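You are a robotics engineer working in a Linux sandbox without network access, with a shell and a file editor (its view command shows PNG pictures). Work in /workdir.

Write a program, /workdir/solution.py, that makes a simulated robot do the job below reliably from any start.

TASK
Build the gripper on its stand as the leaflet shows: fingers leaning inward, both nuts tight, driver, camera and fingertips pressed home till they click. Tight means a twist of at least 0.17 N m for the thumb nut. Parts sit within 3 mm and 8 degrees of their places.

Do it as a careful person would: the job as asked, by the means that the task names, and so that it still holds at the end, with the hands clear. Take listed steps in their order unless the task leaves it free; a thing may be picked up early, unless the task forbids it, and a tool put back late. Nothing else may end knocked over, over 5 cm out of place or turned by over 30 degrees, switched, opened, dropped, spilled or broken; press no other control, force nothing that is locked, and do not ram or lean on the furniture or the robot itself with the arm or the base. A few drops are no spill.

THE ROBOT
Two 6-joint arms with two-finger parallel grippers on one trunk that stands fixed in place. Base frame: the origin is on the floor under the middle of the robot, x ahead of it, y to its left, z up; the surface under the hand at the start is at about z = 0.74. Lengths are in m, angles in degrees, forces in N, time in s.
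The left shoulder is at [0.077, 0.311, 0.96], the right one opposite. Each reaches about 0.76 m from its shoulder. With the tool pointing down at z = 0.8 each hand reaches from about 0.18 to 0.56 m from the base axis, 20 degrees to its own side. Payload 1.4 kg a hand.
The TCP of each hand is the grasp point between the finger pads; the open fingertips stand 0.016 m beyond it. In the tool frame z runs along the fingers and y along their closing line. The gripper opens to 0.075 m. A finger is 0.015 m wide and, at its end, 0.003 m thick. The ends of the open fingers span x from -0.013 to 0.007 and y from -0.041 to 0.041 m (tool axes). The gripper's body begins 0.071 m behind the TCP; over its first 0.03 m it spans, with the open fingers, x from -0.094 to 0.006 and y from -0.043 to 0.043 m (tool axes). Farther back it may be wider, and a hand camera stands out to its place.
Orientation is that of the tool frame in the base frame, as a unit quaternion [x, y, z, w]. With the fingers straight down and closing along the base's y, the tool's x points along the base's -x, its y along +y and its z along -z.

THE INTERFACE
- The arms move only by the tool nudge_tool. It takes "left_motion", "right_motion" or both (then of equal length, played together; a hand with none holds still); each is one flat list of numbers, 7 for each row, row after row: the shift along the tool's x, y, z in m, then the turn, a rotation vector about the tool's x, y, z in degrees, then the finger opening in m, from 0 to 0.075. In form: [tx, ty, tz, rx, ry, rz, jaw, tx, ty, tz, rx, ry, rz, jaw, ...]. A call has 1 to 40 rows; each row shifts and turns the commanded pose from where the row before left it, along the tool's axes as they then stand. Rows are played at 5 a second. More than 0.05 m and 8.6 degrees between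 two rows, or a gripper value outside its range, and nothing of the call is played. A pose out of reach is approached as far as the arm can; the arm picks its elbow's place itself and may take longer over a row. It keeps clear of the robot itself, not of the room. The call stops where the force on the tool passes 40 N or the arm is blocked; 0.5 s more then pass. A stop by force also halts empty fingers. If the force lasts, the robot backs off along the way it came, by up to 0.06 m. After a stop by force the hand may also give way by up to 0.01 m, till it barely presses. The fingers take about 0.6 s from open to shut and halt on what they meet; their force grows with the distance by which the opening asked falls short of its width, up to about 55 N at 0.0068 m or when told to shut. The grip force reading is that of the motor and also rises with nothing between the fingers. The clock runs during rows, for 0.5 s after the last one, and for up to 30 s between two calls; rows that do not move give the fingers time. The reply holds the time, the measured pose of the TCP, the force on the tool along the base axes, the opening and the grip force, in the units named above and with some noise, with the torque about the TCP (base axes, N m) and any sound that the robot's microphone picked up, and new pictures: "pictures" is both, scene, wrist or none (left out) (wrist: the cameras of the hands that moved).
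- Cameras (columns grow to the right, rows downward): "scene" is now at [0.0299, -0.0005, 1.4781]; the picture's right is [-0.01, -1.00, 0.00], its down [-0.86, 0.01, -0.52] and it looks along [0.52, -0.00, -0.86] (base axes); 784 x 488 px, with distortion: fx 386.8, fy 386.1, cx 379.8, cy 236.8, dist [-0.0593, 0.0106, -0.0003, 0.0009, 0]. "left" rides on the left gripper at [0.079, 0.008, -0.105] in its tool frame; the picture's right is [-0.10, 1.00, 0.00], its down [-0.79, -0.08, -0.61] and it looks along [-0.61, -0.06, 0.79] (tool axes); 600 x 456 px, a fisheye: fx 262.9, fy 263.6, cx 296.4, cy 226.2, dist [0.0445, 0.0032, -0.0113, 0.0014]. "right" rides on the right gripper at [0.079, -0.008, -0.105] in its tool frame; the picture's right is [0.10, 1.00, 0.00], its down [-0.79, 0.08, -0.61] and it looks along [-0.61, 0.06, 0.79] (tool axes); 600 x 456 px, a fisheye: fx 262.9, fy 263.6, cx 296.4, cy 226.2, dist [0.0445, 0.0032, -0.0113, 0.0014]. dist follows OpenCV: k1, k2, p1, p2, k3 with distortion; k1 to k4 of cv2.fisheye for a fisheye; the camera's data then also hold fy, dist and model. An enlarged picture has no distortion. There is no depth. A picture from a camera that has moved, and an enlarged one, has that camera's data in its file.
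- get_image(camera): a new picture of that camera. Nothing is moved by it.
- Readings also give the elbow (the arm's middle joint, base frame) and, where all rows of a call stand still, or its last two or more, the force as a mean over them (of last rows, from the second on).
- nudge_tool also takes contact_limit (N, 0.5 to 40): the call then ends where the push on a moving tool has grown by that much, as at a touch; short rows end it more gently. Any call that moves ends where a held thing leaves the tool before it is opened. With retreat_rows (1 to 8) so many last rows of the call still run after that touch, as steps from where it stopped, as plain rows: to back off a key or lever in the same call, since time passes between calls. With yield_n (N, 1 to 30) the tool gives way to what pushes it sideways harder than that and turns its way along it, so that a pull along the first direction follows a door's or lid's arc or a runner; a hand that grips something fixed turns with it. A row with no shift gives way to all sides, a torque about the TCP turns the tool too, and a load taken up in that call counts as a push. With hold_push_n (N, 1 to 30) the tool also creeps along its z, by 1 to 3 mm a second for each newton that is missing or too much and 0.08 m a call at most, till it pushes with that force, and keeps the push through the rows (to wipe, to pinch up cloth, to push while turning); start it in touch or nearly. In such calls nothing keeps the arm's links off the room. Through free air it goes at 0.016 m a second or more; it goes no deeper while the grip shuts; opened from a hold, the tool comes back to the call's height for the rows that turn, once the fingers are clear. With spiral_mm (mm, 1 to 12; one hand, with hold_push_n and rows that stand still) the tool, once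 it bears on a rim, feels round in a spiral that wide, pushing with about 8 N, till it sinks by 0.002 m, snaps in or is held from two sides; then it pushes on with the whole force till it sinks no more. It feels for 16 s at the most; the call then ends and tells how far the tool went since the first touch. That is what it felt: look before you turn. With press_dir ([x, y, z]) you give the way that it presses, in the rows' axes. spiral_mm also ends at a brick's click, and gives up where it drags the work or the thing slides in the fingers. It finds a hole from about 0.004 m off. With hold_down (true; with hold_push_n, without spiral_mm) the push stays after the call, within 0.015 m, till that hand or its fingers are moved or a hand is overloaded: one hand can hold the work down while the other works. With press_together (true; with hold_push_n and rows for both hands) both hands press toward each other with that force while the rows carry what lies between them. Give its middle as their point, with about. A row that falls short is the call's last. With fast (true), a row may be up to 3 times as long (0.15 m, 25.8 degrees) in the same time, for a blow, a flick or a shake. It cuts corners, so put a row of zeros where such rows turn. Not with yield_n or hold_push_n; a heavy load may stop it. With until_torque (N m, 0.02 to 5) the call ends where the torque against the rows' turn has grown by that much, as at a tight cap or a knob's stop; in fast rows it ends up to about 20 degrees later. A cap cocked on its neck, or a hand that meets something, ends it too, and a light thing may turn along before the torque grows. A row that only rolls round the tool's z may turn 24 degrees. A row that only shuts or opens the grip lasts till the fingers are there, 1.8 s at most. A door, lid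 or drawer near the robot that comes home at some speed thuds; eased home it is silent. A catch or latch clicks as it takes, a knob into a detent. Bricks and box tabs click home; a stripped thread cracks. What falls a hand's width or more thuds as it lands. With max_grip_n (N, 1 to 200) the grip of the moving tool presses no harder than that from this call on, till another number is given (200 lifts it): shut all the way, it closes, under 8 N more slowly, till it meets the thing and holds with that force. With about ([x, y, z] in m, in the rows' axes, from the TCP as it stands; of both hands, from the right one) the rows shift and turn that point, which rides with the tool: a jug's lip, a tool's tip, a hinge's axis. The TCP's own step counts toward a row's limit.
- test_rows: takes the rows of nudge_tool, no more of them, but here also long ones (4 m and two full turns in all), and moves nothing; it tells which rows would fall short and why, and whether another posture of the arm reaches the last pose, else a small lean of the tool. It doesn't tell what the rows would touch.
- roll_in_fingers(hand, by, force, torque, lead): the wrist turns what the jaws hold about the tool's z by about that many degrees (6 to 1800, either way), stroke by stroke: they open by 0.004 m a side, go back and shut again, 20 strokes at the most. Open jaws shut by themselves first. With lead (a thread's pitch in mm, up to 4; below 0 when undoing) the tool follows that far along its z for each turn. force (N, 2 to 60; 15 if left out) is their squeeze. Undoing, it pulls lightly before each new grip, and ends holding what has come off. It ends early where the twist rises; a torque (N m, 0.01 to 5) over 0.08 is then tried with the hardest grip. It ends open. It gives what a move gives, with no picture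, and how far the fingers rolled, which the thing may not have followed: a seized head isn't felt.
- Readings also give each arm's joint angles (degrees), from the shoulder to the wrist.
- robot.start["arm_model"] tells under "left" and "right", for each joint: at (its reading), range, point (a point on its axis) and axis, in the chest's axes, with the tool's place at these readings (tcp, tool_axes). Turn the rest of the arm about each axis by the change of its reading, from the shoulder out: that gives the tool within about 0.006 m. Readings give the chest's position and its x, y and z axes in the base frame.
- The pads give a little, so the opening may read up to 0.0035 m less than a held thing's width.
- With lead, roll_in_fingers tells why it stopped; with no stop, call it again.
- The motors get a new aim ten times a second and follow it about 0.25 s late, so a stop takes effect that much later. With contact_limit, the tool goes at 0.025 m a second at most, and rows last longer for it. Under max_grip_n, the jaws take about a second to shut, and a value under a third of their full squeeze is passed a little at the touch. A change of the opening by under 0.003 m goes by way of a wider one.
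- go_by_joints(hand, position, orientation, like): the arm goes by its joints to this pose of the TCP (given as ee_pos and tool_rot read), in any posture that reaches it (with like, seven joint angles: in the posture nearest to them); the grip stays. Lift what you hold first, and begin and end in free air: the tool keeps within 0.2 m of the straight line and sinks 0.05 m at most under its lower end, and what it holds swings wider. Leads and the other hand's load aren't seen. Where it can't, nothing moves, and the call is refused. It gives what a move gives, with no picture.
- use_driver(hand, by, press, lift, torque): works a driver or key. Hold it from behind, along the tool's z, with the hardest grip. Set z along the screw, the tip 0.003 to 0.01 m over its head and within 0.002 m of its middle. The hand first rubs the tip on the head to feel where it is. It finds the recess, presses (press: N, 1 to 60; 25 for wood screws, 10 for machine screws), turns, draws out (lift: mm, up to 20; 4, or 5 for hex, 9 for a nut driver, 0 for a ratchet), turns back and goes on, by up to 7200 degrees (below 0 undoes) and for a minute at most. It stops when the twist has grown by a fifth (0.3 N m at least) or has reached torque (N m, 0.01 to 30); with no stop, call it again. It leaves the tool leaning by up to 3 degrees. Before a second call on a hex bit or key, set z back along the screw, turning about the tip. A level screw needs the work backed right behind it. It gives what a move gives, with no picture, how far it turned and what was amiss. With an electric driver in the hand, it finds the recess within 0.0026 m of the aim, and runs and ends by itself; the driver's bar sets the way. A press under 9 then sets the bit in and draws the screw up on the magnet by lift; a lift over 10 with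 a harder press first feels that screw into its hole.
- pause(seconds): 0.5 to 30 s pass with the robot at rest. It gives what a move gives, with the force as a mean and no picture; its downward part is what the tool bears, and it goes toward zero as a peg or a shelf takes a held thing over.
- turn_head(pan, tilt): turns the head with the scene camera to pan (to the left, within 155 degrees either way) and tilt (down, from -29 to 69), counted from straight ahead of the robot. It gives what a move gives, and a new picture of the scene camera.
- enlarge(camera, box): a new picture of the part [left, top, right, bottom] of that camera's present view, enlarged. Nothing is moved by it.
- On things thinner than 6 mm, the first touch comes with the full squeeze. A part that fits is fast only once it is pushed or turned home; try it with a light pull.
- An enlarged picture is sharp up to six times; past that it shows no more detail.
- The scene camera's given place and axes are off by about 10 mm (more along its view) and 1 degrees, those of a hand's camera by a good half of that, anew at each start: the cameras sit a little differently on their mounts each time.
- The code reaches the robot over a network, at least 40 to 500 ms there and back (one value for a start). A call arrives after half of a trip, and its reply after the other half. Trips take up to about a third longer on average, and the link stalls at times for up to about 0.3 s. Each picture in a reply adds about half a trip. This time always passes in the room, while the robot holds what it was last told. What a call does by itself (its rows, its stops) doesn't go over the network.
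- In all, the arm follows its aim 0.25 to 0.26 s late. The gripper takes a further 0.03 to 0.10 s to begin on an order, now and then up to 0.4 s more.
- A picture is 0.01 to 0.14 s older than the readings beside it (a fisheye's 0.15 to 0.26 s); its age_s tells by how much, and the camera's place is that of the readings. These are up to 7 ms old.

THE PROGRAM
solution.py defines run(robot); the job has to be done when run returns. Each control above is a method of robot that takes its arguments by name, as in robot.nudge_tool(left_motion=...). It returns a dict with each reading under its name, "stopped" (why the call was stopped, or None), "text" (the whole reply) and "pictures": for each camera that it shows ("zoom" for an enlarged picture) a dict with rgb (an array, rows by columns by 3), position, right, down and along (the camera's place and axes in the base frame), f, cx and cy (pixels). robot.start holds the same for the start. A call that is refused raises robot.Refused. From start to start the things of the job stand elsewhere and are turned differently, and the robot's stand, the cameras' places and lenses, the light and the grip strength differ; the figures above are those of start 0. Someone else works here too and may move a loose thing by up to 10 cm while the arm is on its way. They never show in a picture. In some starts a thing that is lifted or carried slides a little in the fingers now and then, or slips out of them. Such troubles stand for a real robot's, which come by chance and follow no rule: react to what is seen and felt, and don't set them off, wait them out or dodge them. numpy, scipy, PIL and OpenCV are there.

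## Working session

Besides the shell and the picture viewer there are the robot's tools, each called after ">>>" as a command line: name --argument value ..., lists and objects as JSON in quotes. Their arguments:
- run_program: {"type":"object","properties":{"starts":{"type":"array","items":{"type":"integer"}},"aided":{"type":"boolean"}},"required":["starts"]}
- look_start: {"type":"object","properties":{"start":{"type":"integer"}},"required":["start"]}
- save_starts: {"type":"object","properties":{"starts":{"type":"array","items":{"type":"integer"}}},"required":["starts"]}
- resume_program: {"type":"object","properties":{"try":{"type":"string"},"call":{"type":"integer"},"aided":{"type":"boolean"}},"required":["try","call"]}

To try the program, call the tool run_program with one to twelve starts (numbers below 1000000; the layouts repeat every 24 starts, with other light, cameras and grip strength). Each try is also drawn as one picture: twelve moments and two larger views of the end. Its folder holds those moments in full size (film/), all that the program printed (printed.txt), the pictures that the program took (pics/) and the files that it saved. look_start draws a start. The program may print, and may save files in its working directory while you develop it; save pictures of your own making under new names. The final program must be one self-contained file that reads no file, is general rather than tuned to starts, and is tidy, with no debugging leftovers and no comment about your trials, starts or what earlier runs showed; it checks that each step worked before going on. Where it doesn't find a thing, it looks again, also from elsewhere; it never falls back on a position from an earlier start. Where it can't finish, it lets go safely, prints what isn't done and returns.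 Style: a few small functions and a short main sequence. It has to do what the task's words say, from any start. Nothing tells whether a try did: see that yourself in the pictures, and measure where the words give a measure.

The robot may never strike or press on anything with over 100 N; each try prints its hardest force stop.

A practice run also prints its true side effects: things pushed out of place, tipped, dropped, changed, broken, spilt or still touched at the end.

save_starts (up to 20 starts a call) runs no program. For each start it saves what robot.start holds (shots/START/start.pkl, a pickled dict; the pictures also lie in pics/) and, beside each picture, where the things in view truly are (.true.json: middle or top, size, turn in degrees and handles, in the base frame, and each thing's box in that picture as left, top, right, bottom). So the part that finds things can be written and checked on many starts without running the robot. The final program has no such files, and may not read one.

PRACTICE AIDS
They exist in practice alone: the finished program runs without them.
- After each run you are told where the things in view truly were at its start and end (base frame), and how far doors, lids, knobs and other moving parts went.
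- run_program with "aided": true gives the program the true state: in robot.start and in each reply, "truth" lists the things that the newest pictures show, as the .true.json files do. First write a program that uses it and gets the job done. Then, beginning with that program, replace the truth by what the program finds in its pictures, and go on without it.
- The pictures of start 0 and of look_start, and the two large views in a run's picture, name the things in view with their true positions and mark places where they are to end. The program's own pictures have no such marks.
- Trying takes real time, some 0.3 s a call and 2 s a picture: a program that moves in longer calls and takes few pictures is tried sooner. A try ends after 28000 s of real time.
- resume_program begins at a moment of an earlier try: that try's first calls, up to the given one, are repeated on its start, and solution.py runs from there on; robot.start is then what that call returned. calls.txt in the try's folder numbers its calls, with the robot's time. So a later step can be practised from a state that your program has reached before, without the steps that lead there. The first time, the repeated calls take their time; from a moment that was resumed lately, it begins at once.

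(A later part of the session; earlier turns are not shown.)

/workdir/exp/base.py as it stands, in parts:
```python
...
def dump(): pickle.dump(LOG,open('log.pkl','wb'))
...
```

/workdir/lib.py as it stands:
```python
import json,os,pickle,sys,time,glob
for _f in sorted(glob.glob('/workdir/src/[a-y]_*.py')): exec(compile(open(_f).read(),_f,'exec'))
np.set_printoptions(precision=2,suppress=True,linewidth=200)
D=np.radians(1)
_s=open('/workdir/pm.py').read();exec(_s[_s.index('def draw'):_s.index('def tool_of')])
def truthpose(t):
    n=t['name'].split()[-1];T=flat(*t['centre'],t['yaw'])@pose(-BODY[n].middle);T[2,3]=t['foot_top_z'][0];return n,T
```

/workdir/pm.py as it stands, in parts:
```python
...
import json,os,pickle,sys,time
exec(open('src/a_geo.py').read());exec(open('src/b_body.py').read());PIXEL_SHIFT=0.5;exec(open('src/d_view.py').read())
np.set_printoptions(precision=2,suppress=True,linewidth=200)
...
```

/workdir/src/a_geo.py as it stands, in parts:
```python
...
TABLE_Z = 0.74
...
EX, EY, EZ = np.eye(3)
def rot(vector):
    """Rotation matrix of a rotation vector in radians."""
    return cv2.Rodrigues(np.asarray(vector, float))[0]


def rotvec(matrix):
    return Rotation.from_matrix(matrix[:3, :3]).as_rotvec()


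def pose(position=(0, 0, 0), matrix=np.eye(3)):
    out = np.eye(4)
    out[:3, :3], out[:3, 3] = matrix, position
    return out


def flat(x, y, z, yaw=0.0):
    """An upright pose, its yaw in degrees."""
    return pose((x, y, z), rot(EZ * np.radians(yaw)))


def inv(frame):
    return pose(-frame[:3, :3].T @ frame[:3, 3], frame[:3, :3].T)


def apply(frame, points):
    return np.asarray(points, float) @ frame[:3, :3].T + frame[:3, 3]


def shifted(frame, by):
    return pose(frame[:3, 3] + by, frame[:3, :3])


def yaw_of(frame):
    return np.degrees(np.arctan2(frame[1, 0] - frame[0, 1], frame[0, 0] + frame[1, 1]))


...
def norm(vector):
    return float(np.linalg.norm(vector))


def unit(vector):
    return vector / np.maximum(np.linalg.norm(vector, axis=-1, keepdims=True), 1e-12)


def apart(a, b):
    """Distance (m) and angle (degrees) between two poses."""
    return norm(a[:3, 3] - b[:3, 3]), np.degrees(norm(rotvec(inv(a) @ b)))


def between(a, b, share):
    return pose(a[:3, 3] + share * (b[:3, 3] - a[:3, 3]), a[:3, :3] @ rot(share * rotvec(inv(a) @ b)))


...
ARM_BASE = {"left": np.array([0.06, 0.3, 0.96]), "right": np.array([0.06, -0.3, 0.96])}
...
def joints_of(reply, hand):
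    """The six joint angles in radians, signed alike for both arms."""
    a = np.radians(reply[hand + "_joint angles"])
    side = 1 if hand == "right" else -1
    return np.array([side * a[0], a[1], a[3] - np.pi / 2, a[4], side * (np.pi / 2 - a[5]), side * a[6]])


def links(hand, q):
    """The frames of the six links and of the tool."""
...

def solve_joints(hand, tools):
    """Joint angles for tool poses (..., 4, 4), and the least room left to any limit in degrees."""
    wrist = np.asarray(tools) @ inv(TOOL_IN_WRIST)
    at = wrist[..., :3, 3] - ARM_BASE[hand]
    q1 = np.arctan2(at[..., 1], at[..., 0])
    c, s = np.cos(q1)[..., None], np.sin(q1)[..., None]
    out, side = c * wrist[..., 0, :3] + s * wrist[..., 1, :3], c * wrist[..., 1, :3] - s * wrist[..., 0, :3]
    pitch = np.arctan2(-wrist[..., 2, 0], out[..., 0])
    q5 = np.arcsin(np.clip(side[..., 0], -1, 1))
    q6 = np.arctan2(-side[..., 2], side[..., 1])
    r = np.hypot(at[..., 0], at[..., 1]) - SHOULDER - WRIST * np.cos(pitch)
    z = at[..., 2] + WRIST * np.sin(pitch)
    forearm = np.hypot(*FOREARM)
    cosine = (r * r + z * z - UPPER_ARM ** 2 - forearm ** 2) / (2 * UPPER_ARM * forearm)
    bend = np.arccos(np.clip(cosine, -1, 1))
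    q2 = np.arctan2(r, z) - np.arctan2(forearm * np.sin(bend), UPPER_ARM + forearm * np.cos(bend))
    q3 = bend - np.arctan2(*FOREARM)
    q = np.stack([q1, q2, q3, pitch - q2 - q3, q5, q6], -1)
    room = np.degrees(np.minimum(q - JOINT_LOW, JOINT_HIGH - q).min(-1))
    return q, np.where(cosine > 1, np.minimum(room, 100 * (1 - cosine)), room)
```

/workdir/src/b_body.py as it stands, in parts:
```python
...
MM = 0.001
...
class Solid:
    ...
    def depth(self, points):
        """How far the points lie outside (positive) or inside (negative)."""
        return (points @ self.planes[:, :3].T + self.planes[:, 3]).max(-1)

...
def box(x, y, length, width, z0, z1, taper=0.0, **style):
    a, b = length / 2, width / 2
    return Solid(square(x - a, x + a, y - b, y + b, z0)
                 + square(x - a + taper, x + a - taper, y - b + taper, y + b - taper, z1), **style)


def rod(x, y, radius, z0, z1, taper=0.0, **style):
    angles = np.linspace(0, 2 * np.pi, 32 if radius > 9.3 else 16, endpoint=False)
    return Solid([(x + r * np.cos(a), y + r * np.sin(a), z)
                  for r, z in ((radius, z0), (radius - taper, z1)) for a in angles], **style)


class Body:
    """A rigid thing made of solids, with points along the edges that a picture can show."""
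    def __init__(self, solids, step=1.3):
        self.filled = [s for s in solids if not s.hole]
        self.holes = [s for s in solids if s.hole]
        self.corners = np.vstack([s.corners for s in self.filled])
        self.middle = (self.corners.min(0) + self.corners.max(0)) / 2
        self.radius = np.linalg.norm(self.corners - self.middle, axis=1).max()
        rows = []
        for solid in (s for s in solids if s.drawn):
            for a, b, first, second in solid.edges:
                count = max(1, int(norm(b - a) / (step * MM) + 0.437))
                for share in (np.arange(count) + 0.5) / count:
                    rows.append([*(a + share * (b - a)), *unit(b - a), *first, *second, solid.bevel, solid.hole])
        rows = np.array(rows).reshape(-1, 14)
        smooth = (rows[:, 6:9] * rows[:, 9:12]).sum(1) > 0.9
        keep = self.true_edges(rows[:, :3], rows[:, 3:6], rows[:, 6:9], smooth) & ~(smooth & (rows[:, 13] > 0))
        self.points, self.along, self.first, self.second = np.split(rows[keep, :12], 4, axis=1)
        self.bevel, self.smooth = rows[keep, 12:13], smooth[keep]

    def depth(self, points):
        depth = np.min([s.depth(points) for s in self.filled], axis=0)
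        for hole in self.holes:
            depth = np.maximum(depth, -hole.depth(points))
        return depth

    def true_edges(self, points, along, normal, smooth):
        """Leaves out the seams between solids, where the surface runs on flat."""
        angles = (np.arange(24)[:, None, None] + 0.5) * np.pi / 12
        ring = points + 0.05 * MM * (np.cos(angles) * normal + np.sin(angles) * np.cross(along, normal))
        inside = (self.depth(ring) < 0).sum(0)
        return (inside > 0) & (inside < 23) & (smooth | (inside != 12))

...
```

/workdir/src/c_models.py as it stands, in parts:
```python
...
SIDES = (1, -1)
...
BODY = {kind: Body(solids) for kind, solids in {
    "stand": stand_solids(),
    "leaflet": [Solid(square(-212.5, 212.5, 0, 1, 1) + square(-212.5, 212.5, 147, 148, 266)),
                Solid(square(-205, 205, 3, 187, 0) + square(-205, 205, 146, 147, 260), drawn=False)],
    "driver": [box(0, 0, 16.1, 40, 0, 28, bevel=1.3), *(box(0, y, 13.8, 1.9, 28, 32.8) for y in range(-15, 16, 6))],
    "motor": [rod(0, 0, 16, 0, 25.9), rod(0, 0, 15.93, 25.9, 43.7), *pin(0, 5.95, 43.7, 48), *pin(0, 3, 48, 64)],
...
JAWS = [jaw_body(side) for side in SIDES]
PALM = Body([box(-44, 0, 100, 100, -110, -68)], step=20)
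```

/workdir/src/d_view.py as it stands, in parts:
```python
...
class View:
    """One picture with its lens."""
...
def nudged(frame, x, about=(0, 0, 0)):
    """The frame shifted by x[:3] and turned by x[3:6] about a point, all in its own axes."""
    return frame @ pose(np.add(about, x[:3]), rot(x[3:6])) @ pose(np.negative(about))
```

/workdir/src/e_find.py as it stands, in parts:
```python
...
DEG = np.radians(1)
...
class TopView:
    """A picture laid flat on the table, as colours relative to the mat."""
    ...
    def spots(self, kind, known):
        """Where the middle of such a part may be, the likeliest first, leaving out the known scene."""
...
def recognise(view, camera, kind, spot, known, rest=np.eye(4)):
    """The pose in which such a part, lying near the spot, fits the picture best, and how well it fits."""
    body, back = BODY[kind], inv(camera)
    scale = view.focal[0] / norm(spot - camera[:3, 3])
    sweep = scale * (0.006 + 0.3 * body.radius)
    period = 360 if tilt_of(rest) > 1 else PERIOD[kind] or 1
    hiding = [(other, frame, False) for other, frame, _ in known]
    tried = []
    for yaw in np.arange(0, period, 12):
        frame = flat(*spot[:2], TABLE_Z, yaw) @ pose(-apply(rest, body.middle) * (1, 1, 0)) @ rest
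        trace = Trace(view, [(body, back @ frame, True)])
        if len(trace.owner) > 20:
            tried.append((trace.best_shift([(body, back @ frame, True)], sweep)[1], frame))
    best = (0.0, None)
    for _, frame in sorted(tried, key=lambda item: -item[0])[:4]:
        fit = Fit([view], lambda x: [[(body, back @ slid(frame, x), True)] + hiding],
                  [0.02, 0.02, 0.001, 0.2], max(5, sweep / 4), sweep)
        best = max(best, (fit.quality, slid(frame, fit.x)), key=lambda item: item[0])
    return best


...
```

```bash
cd /workdir; sed 's/  */ /g' runs/010_start7/out.txt | cut -c1-420 | awk 'NR<=2||NR>5'
```

```text
 t 2.2 pos [ 436.1 -248.7 825.1] err [-3.95 1.33 0.11] [ 0.05 0.7 -1.06] dq [ 0.05 -0.1 0.27 0.53 0.1 1.05] F [-7.1, -0.9, 0.3] None
 t 3.7 pos [ 438.2 -249. 777.9] err [-1.85 1.02 2.91] [ 0.08 0.35 -0.48] dq [ 0.05 -0.31 -0.05 0.77 0.1 0.55] F [-0.9, -0.5, 2.4] None
3 t 9.8 pos [ 439.6 -248.3 764.8] err [-0.45 1.72 1.81] [ 0.11 0.01 -0.36] dq [ 0.15 -0.32 0.02 0.21 0.1 0.55] F [-0.9, -0.6, 2.6] None
4 t 11.4 pos [ 439.8 -248.3 760.5] err [-0.25 1.72 1.51] [ 0.11 0.01 -0.36] dq [ 0.15 -0.21 -0.03 0.24 0.1 0.55] F [-0.3, 0.5, 1.4] None
5 t 12.9 pos [ 440.3 -248.5 757.3] err [0.25 1.52 2.31] [ 0.12 -0.1 -0.36] dq [ 0.05 -0.3 -0.06 0.27 0.1 0.55] F [0.8, -0.4, 3.1] None
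6 t 14.4 pos [ 439.8 -249.2 755. ] err [-0.25 0.82 4.01] [ 0.11 0.01 -0.48] dq [ 0.05 -0.51 -0.08 0.69 0.1 0.55] F [2.3, 0.3, 8.6] None
7 t 15.9 pos [ 439.7 -249.2 754.4] err [-0.35 0.82 7.41] [ 0.09 0.24 -0.48] dq [ 0.05 -0.82 -0.48 1.4 0.1 0.55] F [-3.6, -0.5, 13.2] None
8 t 17.5 pos [ 439.3 -249.5 753.4] err [-0.75 0.52 10.41] [ 0.07 0.47 -0.48] dq [-0.05 -1.13 -0.57 2.11 0.1 0.55] F [0.7, 0.7, 20.6] None
9 t 19.0 pos [ 438.8 -249.2 752.5] err [-1.25 0.82 13.51] [ 0.07 0.47 -0.48] dq [ 0.05 -1.56 -0.65 2.71 0.1 0.55] F [-0.6, 0.4, 25.1] None
10 t 20.6 pos [ 436.5 -249.6 751.1] err [-3.55 0.42 16.11] [-0.1 1.14 -0.48] dq [ 0.05 -1.79 -0.71 3.5 0.1 0.55] F [2.5, 0.2, 29.7] None
 []
up t 22.3 pos [ 439.8 -248.9 771.6] err [-0.25 1.12 -3.39] [ 0.12 -0.1 -0.36] dq [ 0.05 0.29 0.35 -0.73 0.1 0.45] F [1.5, 0.3, -3.3] None
up t 23.6 pos [ 438.9 -248.9 772.2] err [-1.15 1.12 -2.79] [ 0.1 0.13 -0.36] dq [ 0.05 0.29 0.35 -0.43 0.1 0.55] F [1.8, 0.4, -3.7] None
contact t 25.6 pos [ 439.3 -249.4 756.3] err [-0.75 0.62 31.31] [ 0.09 0.24 -0.48] dq [-0.05 -4.05 -0.7 4.95 0.2 0.55] F [-4.8, -0.6, 0.4] stopped in row 7 (right hand): the force on the tool changed by as much as was asked; the commanded pose now lies on the row's line, as far along as the tool got
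 ["stopped in row 7 (right hand): the force on the tool changed by as much as was asked; the commanded pose now lies on the row's line, as far along as the tool got"]
still t 26.9 pos [ 439.4 -249.6 756.3] err [ 0.1 -0.2 0. ] [0. 0. 0.] dq [-0.05 -0.02 -0.02 0.01 0.07 -0.03] F [0.4, 0.4, 1.0] None
up t 28.3 pos [ 439.6 -249. 758. ] err [ 0.28 0.41 -3.3 ] [0. 0. 0.] dq [ 0.05 0.49 -0.04 -0.48 0.07 -0.03] F [3.9, 1.1, -2.4] None
push t 31.0 pos [ 439. -249.5 753.9] err [-0.32 -0.09 -7.4 ] [ 0.1 0.24 -0. ] dq [-0.05 0.99 0.16 -0.98 -0.03 -0.03] F [2.6, 0.5, 17.7] None
 []
still t 32.3 pos [ 439. -249.5 753.9] err [-0.32 -0.09 -7.4 ] [ 0.1 0.24 -0. ] dq [-0.05 0.99 0.16 -0.98 -0.03 -0.03] F [1.8, 0.9, 17.5] None
up t 33.8 pos [ 439.6 -249.9 755.5] err [ 0.25 -0.48 -13.8 ] [ 0.11 0.01 -0. ] dq [-0.04 1.74 0.4 -2.16 0.07 -0.03] F [3.0, 1.9, 5.6] None
spiral t 51.3 pos [ 439.7 -250.2 754.8] err [ 0.35 -0.78 -14.5 ] [-0.07 0.8 0.12] dq [-0.14 2.54 -0.7 -0.96 -0.03 -0.23] F [5.1, 1.9, 11.1] None
 ['the right tool went since the first touch: [0.0002, 0.0, 0.0001]']
still t 52.6 pos [ 439.7 -250.2 754.8] err [ 0.35 -0.78 -14.5 ] [0.16 0.82 0.12] dq [-0.24 2.44 -0.7 -1.06 0.17 -0.23] F [4.3, 2.2, 11.5] None
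up t 54.5 pos [ 442.9 -249.3 805.2] err [ 3.51 0.16 -24.1 ] [ 0.37 -0.31 0.12] dq [-0.14 2.57 1.31 -4.21 0.27 -0.32] F [0.7, 0.2, -2.9] None
still t 55.8 pos [ 442.1 -249.3 806.4] err [ 2.71 0.16 -22.9 ] [ 0.24 -0.1 0.24] dq [-0.14 2.57 1.21 -3.81 0.27 -0.32] F [0.7, 1.8, -3.7] None
abs t 56.6 pos [ 442. -248.8 805.8] err [-0.1 0.5 -0.6] [0. 0. 0.] dq [ 0.05 0.07 -0.01 -0.06 0.05 0.01] F [-0.8, -0.1, -0.1] None
 t 59.1 pos [ 515. -222.6 820.5] err [-4.99 -2.59 -4.46] [-0.21 1.73 -1.13] dq [-0.1 0.46 -0.3 1.48 -0.62 0.94] F [5.8, 0.5, -1.8] None
 t 60.6 pos [ 518. -222.1 775.5] err [-2.02 -2.09 0.45] [-0.2 0.63 -0.95] dq [-0.1 -0.24 -0.08 0.96 -0.62 0.64] F [-0.1, 0.2, 1.6] None
0 t 62.1 pos [ 520. -222. 776.1] err [-0.02 -1.99 1.05] [-0.12 0.16 -0.95] dq [-0.1 -0.24 -0.08 0.36 -0.62 0.64] F [-0.6, -0.1, 3.3] None
1 t 63.6 pos [ 518.3 -221.5 772. ] err [-1.73 -1.5 0.97] [-0.24 0.25 -0.98] dq [-0. -0.34 0.2 0.28 -0.62 0.64] F [-2.0, -1.0, 2.4] None
2 t 65.2 pos [ 518.9 -221.9 768.4] err [-1.14 -1.9 1.4 ] [-0.24 0.25 -0.98] dq [-0. -0.35 0.2 0.4 -0.62 0.64] F [0.8, -0.8, 3.0] None
3 t 66.7 pos [ 519.3 -221.4 764.4] err [-0.75 -1.4 1.42] [-0.15 0.16 -0.84] dq [-0. -0.36 0.1 0.3 -0.62 0.64] F [-1.0, -0.9, 2.7] None
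4 t 68.2 pos [ 518.6 -221.4 760.6] err [-1.4 -1.38 1.56] [-0.27 0.39 -0.99] dq [-0. -0.37 0.11 0.6 -0.62 0.64] F [-2.2, -0.5, 4.3] None
5 t 69.7 pos [ 518.3 -221.6 759.3] err [-1.71 -1.59 4.28] [-0.21 0.52 -0.85] dq [-0. -0.8 -0.06 1.3 -0.62 0.64] F [-11.1, -2.1, 15.0] None
6 t 71.3 pos [ 518. -221.6 757.8] err [-2.02 -1.59 6.8 ] [-0.18 0.52 -0.95] dq [-0. -1.24 -0.11 1.89 -0.62 0.64] F [-13.8, -3.3, 25.3] None
7 t 72.8 pos [ 517.1 -221.6 755.2] err [-2.92 -1.59 8.23] [-0.28 0.87 -0.85] dq [-0. -1.58 -0.15 2.47 -0.62 0.64] F [-15.2, -4.2, 31.6] None
 []
up t 74.6 pos [ 520.9 -220.8 772. ] err [ 0.88 -0.79 -3.05] [-0.01 -0.19 -0.7 ] dq [-0. 0.46 0.22 -0.94 -0.52 0.64] F [0.8, 0.2, -4.1] None
up t 75.8 pos [ 520.4 -220.8 771.9] err [ 0.38 -0.79 -3.15] [-0.03 -0.08 -0.7 ] dq [-0. 0.46 0.22 -0.74 -0.52 0.64] F [0.8, 0.5, -3.9] None
contact t 77.6 pos [ 518.3 -221.3 760.8] err [-1.73 -1.29 35.8 ] [-0.21 0.52 -0.85] dq [-0. -6.03 -0.12 6.49 -0.52 0.64] F [2.3, 0.7, 2.4] stopped in row 5 (right hand): the force on the tool changed by as much as was asked; the commanded pose now lies on the row's line, as far along as the tool got
 ["stopped in row 5 (right hand): the force on the tool changed by as much as was asked; the commanded pose now lies on the row's line, as far along as the tool got"]
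still t 78.9 pos [ 518.5 -221.6 760.8] err [ 0.2 -0.3 0. ] [ 0.06 -0.13 0.26] dq [-0.03 -0.05 0.06 -0.13 0.19 -0.21] F [-3.7, -0.2, 3.7] None
up t 80.4 pos [ 519. -220.6 762.8] err [ 0.71 0.7 -2.96] [ 0.08 -0.24 0.26] dq [-0.03 0.51 0.17 -0.91 0.19 -0.21] F [3.4, 0.9, -4.6] None
push t 83.1 pos [ 518.2 -221.1 757.8] err [-0.09 0.2 -7.96] [0.1 0.09 0.41] dq [-0.03 1.21 0.07 -1.21 0.29 -0.31] F [-14.5, -3.3, 25.0] None
 []
still t 84.4 pos [ 518.2 -221.1 757.8] err [-0.09 0.2 -7.96] [0.1 0.09 0.41] dq [-0.03 1.21 0.07 -1.21 0.39 -0.31] F [-14.0, -2.7, 25.5] None
up t 85.8 pos [ 518.5 -221. 760.3] err [ 0.23 0.3 -13.45] [ 0.12 -0.01 0.41] dq [-0.03 2.11 0.29 -2.43 0.39 -0.31] F [-3.4, -1.7, 9.9] None
spiral t 102.7 pos [ 519.2 -222.5 760.2] err [ 0.93 -1.2 -13.55] [-0.13 0.42 0.6 ] dq [-0.23 2.31 -0.41 -1.43 0.29 -0.61] F [-1.2, -0.3, 10.5] None
 ['the right tool went since the first touch: [0.0002, 0.0001, 0.0]']
still t 104.0 pos [ 519.2 -222.5 760.2] err [ 0.93 -1.2 -13.55] [-0.13 0.42 0.6 ] dq [-0.23 2.31 -0.41 -1.43 0.29 -0.61] F [-1.0, -0.5, 8.5] None
up t 105.9 pos [ 524.7 -222.5 816.9] err [ 6.48 -1.22 -16.85] [ 0.16 -1.11 0.49] dq [-0.33 2.61 0.85 -4.48 0.49 -0.71] F [-0.1, 0.8, -3.4] None
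still t 107.2 pos [ 523.1 -222.8 816.4] err [ 4.88 -1.52 -17.35] [ 0.08 -0.64 0.49] dq [-0.43 2.61 0.75 -3.98 0.49 -0.71] F [0.8, 1.0, -4.4] None
abs t 108.1 pos [ 522.9 -222.7 815.9] err [-0.2 0.1 -0.5] [0. 0. 0.] dq [ 0.04 0.01 0.04 -0.1 -0.09 0.01] F [-0.6, 0.1, -0.6] None
 t 111.6 pos [ 472.3 -251.5 826.1] err [ 2.33 -1.46 1.07] [-0.68 -0.52 -1.26] dq [ 0.07 -0.37 0.26 -0.98 -0.83 1.39] F [-6.3, 1.4, -0.1] None
 t 113.1 pos [ 467.7 -251.3 776.3] err [-2.28 -1.32 1.33] [-0.6 0.65 -0.58] dq [ 0.06 -0.28 0.07 0.53 -0.63 0.58] F [-0.2, 0.5, 2.3] None
0 t 114.6 pos [ 469.1 -251.4 775.8] err [-0.88 -1.42 0.83] [-0.54 0.23 -0.6 ] dq [ 0.06 -0.28 0.17 0.03 -0.63 0.58] F [0.0, 0.1, 1.6] None
1 t 116.1 pos [ 469.5 -250.8 772. ] err [-0.47 -0.8 1.01] [-0.64 0.15 -0.53] dq [ 0.16 -0.28 0.07 0.02 -0.63 0.58] F [-1.1, -0.2, 3.9] None
2 t 117.7 pos [ 469.1 -251.9 768.2] err [-0.87 -1.89 1.19] [-0.55 0.08 -0.63] dq [-0.04 -0.39 0.19 0.11 -0.63 0.49] F [1.2, -0.1, 2.7] None
3 t 119.2 pos [ 468.7 -251.2 764.4] err [-1.27 -1.17 1.37] [-0.64 0.15 -0.53] dq [ 0.07 -0.4 0.33 0.09 -0.63 0.59] F [-1.2, 0.4, 3.6] None
4 t 120.7 pos [ 469.4 -251.3 760.7] err [-0.57 -1.29 1.74] [-0.64 0.15 -0.53] dq [ 0.06 -0.44 0.17 0.18 -0.63 0.58] F [0.1, 0.8, 2.5] None
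5 t 122.2 pos [ 468.6 -251.5 757.4] err [-1.37 -1.47 2.43] [-0.63 0.3 -0.49] dq [ 0.07 -0.47 0.04 0.55 -0.53 0.49] F [-1.3, 0.6, 8.0] None
6 t 123.8 pos [ 468.4 -250.5 756.5] err [-1.58 -0.54 5.46] [-0.02 0.49 -0.45] dq [-0.04 -0.81 -0.08 1.11 -0.13 0.48] F [-5.6, 0.3, 13.4] None
7 t 125.3 pos [ 468. -249.8 755.5] err [-1.98 0.18 8.45] [ 0.24 0.56 -0.51] dq [-0.04 -1.15 -0.19 1.76 0.17 0.48] F [-4.4, -1.9, 20.3] None
8 t 126.9 pos [ 467.7 -249.9 755. ] err [-2.28 0.06 12.02] [ 0.31 0.65 -0.56] dq [-0.14 -1.62 -0.29 2.43 0.27 0.58] F [-4.4, -2.8, 25.8] None
9 t 128.3 pos [ 466.2 -249.8 751.8] err [-3.78 0.17 12.8 ] [ 0.62 1.23 -0.68] dq [-0.24 -1.68 -0.37 3.07 0.67 0.58] F [-4.0, -4.9, 30.2] None
 []
up t 130.1 pos [ 469.1 -248.8 772.4] err [-0.88 1.18 -2.57] [ 0.35 0.04 -0.45] dq [-0.04 0.12 0.67 -0.97 0.37 0.48] F [1.5, 0.0, -3.5] None
up t 131.4 pos [ 468.3 -248.9 772.9] err [-1.68 1.08 -2.07] [ 0.45 0.27 -0.4 ] dq [-0.04 0.02 0.57 -0.67 0.37 0.48] F [0.9, -0.2, -4.0] None
contact t 133.4 pos [ 468.3 -250.3 758.5] err [-1.68 -0.34 33.5 ] [ 0.49 0.48 -0.61] dq [-0.24 -4.72 -0.65 5.59 0.47 0.48] F [-5.0, 1.4, 0.9] stopped in row 6 (right hand): the force on the tool changed by as much as was asked; the commanded pose now lies on the row's line, as far along as the tool got
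 ["stopped in row 6 (right hand): the force on the tool changed by as much as was asked; the commanded pose now lies on the row's line, as far along as the tool got"]
still t 134.7 pos [ 468.3 -249.5 758.3] err [ 0. 0.8 -0.2] [-0.09 0.03 0.26] dq [ 0.2 0.03 0.04 -0.12 -0.1 0.02] F [1.9, -0.4, 0.8] None
up t 136.2 pos [ 469.3 -249.5 760.2] err [ 0.96 0.84 -3.27] [-0.19 -0.16 0.05] dq [ 0.2 0.48 -0.05 -0.68 -0.1 0.03] F [0.5, -0.1, -3.3] None
push t 138.9 pos [ 468.4 -249.1 756.2] err [ 0.06 1.24 -7.27] [0.26 0.21 0.06] dq [ 0.1 1.18 -0.05 -0.98 0.3 0.03] F [-0.9, -2.2, 16.7] None
 []
still t 140.1 pos [ 468.4 -249.1 756.2] err [ 0.06 1.24 -7.27] [0.26 0.21 0.06] dq [ 0.1 1.18 -0.05 -0.98 0.3 0.03] F [-1.2, -2.5, 16.4] None
up t 141.6 pos [ 469.3 -248.9 758. ] err [ 0.98 1.45 -13.43] [0.26 0.04 0.09] dq [ 0.11 2. 0.18 -2.14 0.3 0.03] F [1.3, -1.8, 4.9] None
spiral t 158.9 pos [ 468.7 -248.3 757. ] err [ 0.38 2.05 -14.43] [-0.08 0.33 0.42] dq [ 0.31 2.3 -0.12 -1.74 -0.1 -0.07] F [-4.1, -2.5, 11.1] None
 ['the right tool went since the first touch: [0.0001, 0.0002, 0.0]']
still t 160.2 pos [ 468.7 -248.3 757. ] err [ 0.38 2.05 -14.43] [-0.17 0.26 0.4 ] dq [ 0.31 2.3 -0.12 -1.74 -0.1 -0.07] F [-2.4, -2.3, 12.7] None
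up t 162.1 pos [ 471.8 -247. 809.8] err [ 3.5 3.38 -21.62] [-0.07 -0.63 0.61] dq [ 0.51 2.37 1.46 -4.38 -0.2 -0.07] F [0.7, -1.0, -3.6] None
still t 163.4 pos [ 471. -247.4 810.9] err [ 2.7 2.98 -20.52] [-0.2 -0.27 0.52] dq [ 0.51 2.37 1.26 -3.88 -0.2 -0.07] F [0.9, -0.5, -3.3] None
abs t 164.3 pos [ 470.9 -247.5 810.5] err [-0.1 -0.1 -0.4] [0. 0. 0.] dq [ 0.03 0.07 0.09 -0.09 0.1 -0. ] F [0.4, 0.4, -0.4] None
```

```bash
cd /workdir && sed -i 's/for yaw in np.arange(0, period, 12):/for yaw in np.arange(0, period, 4 if kind in ("channel", "cover") else 10):/' src/e_find.py && python - <<'EOF'
s=open('src/a_geo.py').read()
s=s.replace('''def solve_joints(hand, tools):
    """Joint angles for tool poses (..., 4, 4), and the least room left to any limit in degrees."""''','''def solve_joints(hand, tools, offsets=0.0):
    """Joint readings for tool poses (..., 4, 4), and the least room left to any limit in degrees."""''').replace("q5, q6], -1)","q5, q6], -1) - offsets")
open('src/a_geo.py','w').write(s)
s=open('src/b_body.py').read()
s=s.replace('''smooth[keep]

''','''smooth[keep]
        probes = np.vstack([np.linspace(a, b, 2 + int(norm(b - a) / (0.08 * self.radius)))
                            for solid in self.filled for a, b, _, _ in solid.edges])
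        self.probes = probes[np.unique(probes // (2.5 * MM), axis=0, return_index=True)[1]]

''',1)
s=s.replace('''    def true_edges(''','''    def gap(self, points, enough):
        """The least distance of the points from this body, or enough if it is more."""
        for solid in self.filled:
            near = points[((points - solid.middle) ** 2).sum(1) < (solid.radius + max(enough, 0)) ** 2]
            if len(near):
                enough = min(enough, solid.depth(near).min())
        return enough

    def true_edges(''',1)
open('src/b_body.py','w').write(s)
s=open('src/c_models.py').read()
s=s.replace('''PALM = Body([box(-44, 0, 100, 100, -110, -68)], step=20)
''','''PALM = Body([box(-44, 0, 100, 96, -102, -70), rod(-44, 0, 34, -200, -102), box(40, 0, 90, 30, -128, -108)], step=50)
LENS = Body([box(82, 0, 28, 42, -124, -94)], step=50)
PLATFORM = Body([box(41, 0, 234, 820, 700, 895), rod(-40, 0, 30, 895, 1450)], step=500)


def hand_scene(tool, opening, traced=False):
    jaws = [(jaw, tool @ pose(EY * side * opening / 2), traced) for jaw, side in zip(JAWS, SIDES)]
    return jaws + [(PALM, tool, False)]
''')
open('src/c_models.py','w').write(s)
EOF
cat > src/f_arm.py <<'EOF'


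# ---------------------------------------------------------------- one arm, and how far its readings are off

OPEN = 0.075
MOUNT = {"left": pose((0.079, 0.008, -0.105), rot(np.radians((-28.43, -31.39, 91.75)))),
         "right": pose((0.079, -0.008, -0.105), rot(np.radians((-30.58, -27.70, 81.06))))}

# How far off things may be: each joint always, each joint in one posture, and the bench's place and turn.
ARM_DOUBT = np.r_[[2.5 * DEG] * 6, np.radians((0.3, 0.4, 0.5, 0.6, 0.5, 0.5)), 0.012, 0.012, 0.003, 0.7 * DEG]


class Trouble(Exception):
    """A step did not work."""


def twist(frame):
    return np.r_[frame[:3, 3], rotvec(frame)]


class Arm:
    """Moves one arm. Poses named reading or command are the motors'; all others are true ones."""

    def __init__(self, robot, hand):
        self.robot, self.hand = robot, hand
        self.error, self.doubt = np.zeros(len(ARM_DOUBT)), np.diag(ARM_DOUBT ** 2)
        self.mount, self.mount_known = MOUNT[hand], False
        self.held, self.hold = None, None
        self.joints = joints_of(robot.start, hand)
        self.take(robot.start)
        self.command, self.jaw, self.anchored = self.reading, min(self.width, OPEN), False

    def take(self, reply):
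        joints = joints_of(reply, self.hand)
        kept = np.r_[[1] * 6, [np.exp(-0.004 - norm(joints - self.joints))] * 6, [1] * 4]
        self.error = self.error * kept
        self.doubt = self.doubt * np.outer(kept, kept) + np.diag((1 - kept ** 2) * ARM_DOUBT ** 2)
        self.reply, self.joints, self.width = reply, joints, reply[self.hand + "_width"]
        self.reading = pose(reply[self.hand + "_ee_pos"], Rotation.from_quat(reply[self.hand + "_tool_rot"]).as_matrix())
        return reply

    def truly(self, joints, error=None):
        """Where the tool is at these joint readings."""
        error = self.error if error is None else error
        return flat(*error[12:15], error[15] / DEG) @ links(self.hand, joints + error[:6] + error[6:12])[-1]

    def solve(self, tools):
        """The joint readings that bring the tool to these poses, and the room that the joints have left."""
        bench = flat(*self.error[12:15], self.error[15] / DEG)
        return solve_joints(self.hand, inv(bench) @ tools, self.error[:6] + self.error[6:12])

    def aim(self, tool):
        return links(self.hand, self.solve(tool)[0])[-1]

    def tool_with(self, error):
        return self.truly(self.joints, error) @ inv(links(self.hand, self.joints)[-1]) @ self.reading

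    @property
    def tool(self):
        return self.tool_with(self.error)

    @property
    def camera(self):
        return self.tool @ self.mount

    @property
    def goal(self):
        """The true pose that the present command stands for."""
        return self.truly(solve_joints(self.hand, self.command)[0])

    def camera_slopes(self):
        back = inv(self.camera)
        return np.column_stack([twist(back @ self.tool_with(self.error + step) @ self.mount) * 1e5
                                for step in np.eye(len(self.error)) * 1e-5])

    def camera_doubt(self):
        slopes = self.camera_slopes()
        return slopes @ self.doubt @ slopes.T

    def learn(self, camera, spread):
        """Takes in where a picture showed the camera to be."""
        slopes, before = self.camera_slopes(), self.camera_doubt()
        gain = self.doubt @ slopes.T @ np.linalg.inv(before)
        for _ in range(3):
            self.error = self.error + gain @ twist(inv(self.camera) @ camera)
        self.doubt = self.doubt - gain @ (before - spread) @ gain.T

    def own_scene(self):
        """The hand and what it holds, as they stand in the way of its camera."""
        tool = inv(self.mount)
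        return hand_scene(tool, self.width) + ([(self.held.body, tool @ self.hold, False)] if self.held else [])

    def rows(self, commands):
        """Rows to these commands, rounded as the robot rounds them."""
        rows = []
        for target in commands:
            start, (distance, angle) = self.command, apart(self.command, target)
            count = 1 + int(max(distance / 0.048, angle / 8.4))
            for share in np.arange(1, count + 1) / count:
                step = inv(self.command) @ between(start, target, share)
                shift, turn = step[:3, 3].round(4), np.degrees(rotvec(step)).round(2)
                self.command = self.command @ pose(shift, rot(np.radians(turn)))
                rows.append([*shift, *turn, self.jaw])
        return rows

    def line(self, tool, stride):
        """Rows straight to a pose, none longer than stride."""
        start, end = self.command, self.aim(tool)
        count = 1 + int(apart(start, end)[0] / stride)
        return self.rows([between(start, end, k / count) for k in range(1, count + 1)])

    def wait(self, count, jaw=None):
        self.jaw = self.jaw if jaw is None else round(float(np.clip(jaw, 0, OPEN)), 4)
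        return [[0, 0, 0, 0, 0, 0, self.jaw]] * count

    def play(self, rows, pictures=None, **options):
        """Plays the rows; gives the reason if they were cut short."""
        for first in range(0, len(rows), 40):
            if pictures and first + 40 >= len(rows):
                options["pictures"] = pictures
            motion = [float(value) for row in rows[first:first + 40] for value in row]
            stopped = self.take(self.robot.nudge_tool(**{self.hand + "_motion": motion}, **options))["stopped"]
            if stopped:
                rest = self.reading[2, 3] - self.command[2, 3]
                way = self.command[:3, :3] @ np.sum(rows[-4:], 0)[:3]
                on_line = "row's line" in stopped and abs(way[2]) > 1e-4
                self.command = shifted(self.command, way * rest / way[2]) if on_line else self.reading
                self.anchored = False
                return stopped
        return None

    def anchor(self):
        """Makes the robot's command the same as ours again. The hand has to be in free air."""
        if not self.anchored:
            try:
                self.take(self.robot.go_by_joints(
                    hand=self.hand, position=self.command[:3, 3].tolist(),
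                    orientation=Rotation.from_matrix(self.command[:3, :3]).as_quat().tolist()))
                self.anchored = not self.reply["stopped"]
            except self.robot.Refused as refusal:
                note("anchor refused", refusal)  #DEV
                pass
EOF
cat > src/g_plan.py <<'EOF'


# ---------------------------------------------------------------- choosing grasps and ways

PAD = np.array([0, 0, 8 * MM])
ROOMY = 0.03
ROUND = range(0, 360, 15)
ACROSS_X, ACROSS_Y = (90, 270), (0, 180)

# Where the pads may take each part: point (mm), ways to face, width (mm), and a cost for the poorer ones.
GRIPS = {
    "driver": [((0, y, z), ACROSS_X, 16, abs(y) / 8 + (z - 20) / 5) for y in (0, 12, -12) for z in (20, 25)]
              + [((0, 0, z), ACROSS_Y, 40, (z - 20) / 5) for z in (20, 25)],
    "motor": [((0, 0, z), ROUND, 32, (z - 28) / 8) for z in (28, 36)],
    "channel": [((x, 0, 11), ACROSS_Y, 55.7, (x / 20) ** 2) for x in (0, 18, -18, 36, -36, 60, -60)],
    "pinion": [((0, 0, 19), range(0, 360, 12), 13.1, 0)],
    "slider": [((0, 0, 23), ACROSS_X, 12, 0), ((0, 0, 23), ACROSS_Y, 16, 0.5)],
    "cover": [((x, 0, 9), ACROSS_Y, 56, (x / 20) ** 2) for x in (0, 18, -18, 36, -36, 60, -60)],
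    "nut": [((0, 0, 12.5), ROUND, 23.7, 0)],
    "finger": [((-2, 0, 32), ACROSS_Y, 21.2, 0), ((-6, 0, 42), ACROSS_Y, 20.6, 0.5), ((-12, 0, 63.5), ACROSS_X, 8, 1.5)],
    "fingertip": [((0, 0, 14), ACROSS_X, 15, 0), ((0, 0, 14), ACROSS_Y, 21, 0)],
    "camera": [((0, 0, 20), ACROSS_X, 44, 0)] + [((x, 0, 20), ACROSS_Y, 22, abs(x) / 8) for x in (0, 12, -12)],
}


class Grasp:
    """A pose of the tool in a part's frame."""

    def __init__(self, point, yaw, pitch, width, cost):
        self.point, self.pitch, self.width, self.cost = np.multiply(point, MM), pitch, width * MM, cost
        self.tool = flat(*self.point, yaw) @ pose(matrix=rot(EY * np.radians(180 - pitch))) @ pose(-PAD)


GRASPS = {kind: [Grasp(point, yaw, pitch, width, cost) for point, yaws, width, cost in grips for yaw in yaws
                 for pitch in (-20, -10, 0, 10, 18, 25, 32, 39, 45, 50, 55, 60)] for kind, grips in GRIPS.items()}


def clearance(arm, tool, opening, things, joints=None, load=None):
    """The least gap between the arm and the things, the robot's own platform and, but for the fingers, the table."""
    movers = [(body, frame, 0.0 if body in JAWS else 0.004) for body, frame, _ in hand_scene(tool, opening)]
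    movers += [(LENS, tool, 0.002)] + ([(load[0], tool @ load[1], 0.0)] if load else [])
    elbow, wrist, hub = (frame[:3, 3] for frame in links(arm.hand, arm.solve(tool)[0] if joints is None else joints)[2:5])
    bones = np.vstack([np.linspace(elbow, wrist, 7), hub])
    gap = min([ROOMY] + [apply(frame, body.corners)[:, 2].min() - TABLE_Z for body, frame, spare in movers if spare])
    for other, there, shy in [(t.body, t.frame, 0.0) for t in things] + [(PLATFORM, pose(arm.error[12:15]), 0.012)]:
        back, middle = inv(there), apply(there, other.middle)
        gap = other.gap(apply(back, bones), gap + 0.05) - 0.05
        for body, frame, spare in movers:
            if norm(apply(frame, body.middle) - middle) < body.radius + other.radius + gap:
                gap = other.gap(apply(back @ frame, body.probes), gap + spare + shy)
                gap = body.gap(apply(inv(frame) @ there, other.probes), gap) - spare - shy
    return gap


def strain(arm, tools, rise):
    """A cost for working at these poses and that far above them: infinite out of reach."""
    above = tools.copy()
    above[..., 2, 3] += rise
    room = np.minimum(arm.solve(tools)[1], arm.solve(above)[1] + 2)
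    lean = np.degrees(np.arccos(np.clip(-0.985 * tools[..., 2, 2] - 0.174 * tools[..., 2, 0], -1, 1)))
    return np.where(room > 3, (lean / 25) ** 2 + (np.maximum(18 - room, 0) / 10) ** 2, np.inf)


class Site:
    """The poses in which a part may lie at one end of a move, with the cost of each grasp there."""

    def __init__(self, arms, grasps, frames, things, spare, rise, weight=1.0):
        self.arms, self.grasps, self.frames, self.things = arms, grasps, np.array(frames), things
        self.spare, self.rise, self.checked = spare, rise, set()
        self.tools = self.frames[None] @ np.array([grasp.tool for grasp in grasps])[:, None]
        self.cost = weight * (np.array([strain(arm, self.tools, rise) for arm in arms])
                              + np.array([grasp.cost for grasp in grasps])[:, None] / 2)

    def check(self, *choice):
        """Adds the cost of a tight spot to one choice (arm, grasp, frame); false if that had not been done yet."""
        if choice in self.checked:
            return True
        self.checked.add(choice)
        opening = min(self.grasps[choice[1]].width + self.spare, OPEN)
        gap = ROOMY
        for rise in (0, self.rise / 2, self.rise):
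            if gap > MM:
                gap = min(gap, clearance(self.arms[choice[0]], shifted(self.tools[choice[1:]], EZ * rise),
                                         opening, self.things))
        self.cost[choice] += (max(6 * MM - gap, 0) / (2.5 * MM)) ** 2 if gap > MM else np.inf
        return False


class Move:
    def __init__(self, site, choice, cost):
        self.arm, self.grasp, self.frame = site.arms[choice[0]], site.grasps[choice[1]], site.frames[choice[2]]
        self.cost = cost


def cheapest(costs):
    return tuple(map(int, np.unravel_index(costs.argmin(), costs.shape)))


def direct_move(source, target):
    """The best way to take a part from the one pose of source to one of target, or None."""
    while True:
        total = source.cost + target.cost
        choice = cheapest(total)
        if np.isinf(total[choice]):
            return None
        if source.check(*choice[:2], 0) and target.check(*choice):
            return Move(target, choice, total[choice])


def relay_move(source, relay, target):
    """The first half of the best way with a stop on the mat, or None."""
    for _ in range(400):
        there, onward = source.cost + relay.cost, relay.cost + target.cost.min(2, keepdims=True)
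        total = there.min((0, 1)) + onward.min((0, 1))
        stop = int(total.argmin())
        if np.isinf(total[stop]):
            break
        first, second = cheapest(there[..., stop]), cheapest(onward[..., stop])
        if all([source.check(*first, 0), target.check(*second, *cheapest(target.cost[second])),
                relay.check(*first, stop), relay.check(*second, stop)]):
            return Move(relay, (*first, stop), total[stop])
    return None


def raised(arm, joints, height, outward):
    """Joint readings with the tool at least that high, drawn in as far as that takes."""
    tool = arm.truly(joints)
    away = unit((tool[:3, 3] - ARM_BASE[arm.hand]) * (1, 1, 0))
    tools = np.array([shifted(tool, EZ * max(height - tool[2, 3], 0) + away * (outward - back))
                      for back in np.arange(0, 0.25, 0.01)])
    found, room = arm.solve(tools)
    return found[np.minimum(room, 4).argmax()]


def spaced(arm, corners):
    """Joint readings along straight legs between the corners, about one row apart."""
    way = [corners[0]]
    for a, b in zip(corners, corners[1:]):
        tools = [links(arm.hand, q)[-1] for q in np.linspace(a, b, 5)]
        length = sum(max(d / 0.04, angle / 7.5) for d, angle in map(apart, tools, tools[1:]))
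        if length > 0.01:
            way += list(np.linspace(a, b, 2 + int(length))[1:])
    return way


def find_way(arm, end, things):
    """Joint readings that lead from the present command to those of end, clear of everything."""
    start = solve_joints(arm.hand, arm.command)[0]
    load = arm.held and (arm.held.body, arm.hold)

    def gap(joints):
        tool = arm.truly(joints)
        lowest = apply(tool @ load[1], load[0].corners)[:, 2].min() if load else apply(tool, 2 * PAD)[2]
        return min(clearance(arm, tool, max(arm.width, arm.jaw), things, joints, load), lowest - TABLE_Z)

    wanted, best = min(0.022, 0.8 * gap(start), 0.8 * gap(end)) - MM, (-np.inf, None)
    for outward in (0, 0.07, -0.08):
        for height in TABLE_Z + np.array([0, 0.09, 0.12, 0.15, 0.18, 0.21, 0.25, 0.3]):
            way = spaced(arm, [start, raised(arm, start, height, outward), raised(arm, end, height, outward), end])
            least = ROOMY
            for a, b in zip(way, way[1:]):
                if least > best[0]:
                    least = min(least, gap((a + b) / 2), gap(b))
            if least >= wanted:
                return way
            best = max(best, (least, way), key=lambda item: item[0])
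    note("tight way", best[0], wanted)  #DEV
    if best[0] < min(wanted, 0) - 2 * MM:
        raise Trouble("there is no clear way for the arm")
    return best[1]
EOF
cat > t10.py <<'EOF'
exec(open('lib.py').read())
OUT=pickle.load(open('tmp/layouts.pkl','rb'));TR=pickle.load(open('truth24.pkl','rb'))
for s in range(12,24):
    r=pickle.load(open(f'shots/{s}/start.pkl','rb'));v=View(r['pictures']['scene'])
    W=[truthpose(t) for t in json.load(open(f'shots/{s}/pics/000_scene.true.json'))['things'] if t['name']!='leaflet']
    f=max((Fit([v],lambda x:[[(BODY[n],inv(nudged(v.told,x))@T,True) for n,T in W]],[.01]*3+[D]*3,6,15,start=[0,0,z,0,0,0]) for z in(-.015,0,.015)),key=lambda f:f.quality);cam=nudged(v.told,f.x)
    q,T=max((recognise(v,cam,'stand',sp,[]) for sp in TopView(v,cam).spots('stand',[])[:3]),key=lambda a:a[0])
    ql,Tl=max((recognise(v,cam,'leaflet',apply(T,(x,.28,.1)),[]) for x in(-.1,.1)),key=lambda a:a[0])
    print(s,len(W),round(q,2),T[:3,3]*1000,round(yaw_of(T)),round(ql,2),(inv(T)@Tl)[:2,3]*1000);OUT[s]=[('stand',T),('leaflet',Tl)]+W
pickle.dump(OUT,open('tmp/layouts24.pkl','wb'))
EOF
python t10.py
```

```text
12 14 0.85 [485.44 -49.79 740.14] -90 0.64 [-108.19  230.81]
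13 14 0.75 [ 439.2  -102.55  742.4 ] -89 0.89 [ 72.44 207.05]
14 14 0.84 [485.29  50.1  740.64] -90 0.68 [-66.85 178.43]
15 14 0.81 [485.41  49.91 740.08] -90 0.77 [ 57.68 474.19]
16 14 0.71 [485.22  -0.02 739.88] -90 0.58 [-113.52  170.44]
17 14 0.39 [ 541.1  -115.05  739.84] -89 0.53 [-169.46  161.01]
18 14 0.49 [ 796.11 -319.97  740.17] -98 0.96 [-41.55 362.88]
19 14 0.82 [485.34 -99.96 740.38] -90 0.54 [136.78 328.97]
20 14 0.8 [485.23  -0.09 740.48] -90 0.61 [ 88.65 364.92]
21 14 0.83 [435.28  50.02 740.37] -90 0.83 [-100.49  222.54]
22 14 0.83 [485.07 -49.91 740.55] -90 0.69 [-29.69 212.7 ]
23 14 0.85 [435.32  -0.03 740.23] -90 0.8 [-61.23 473.1 ]
```

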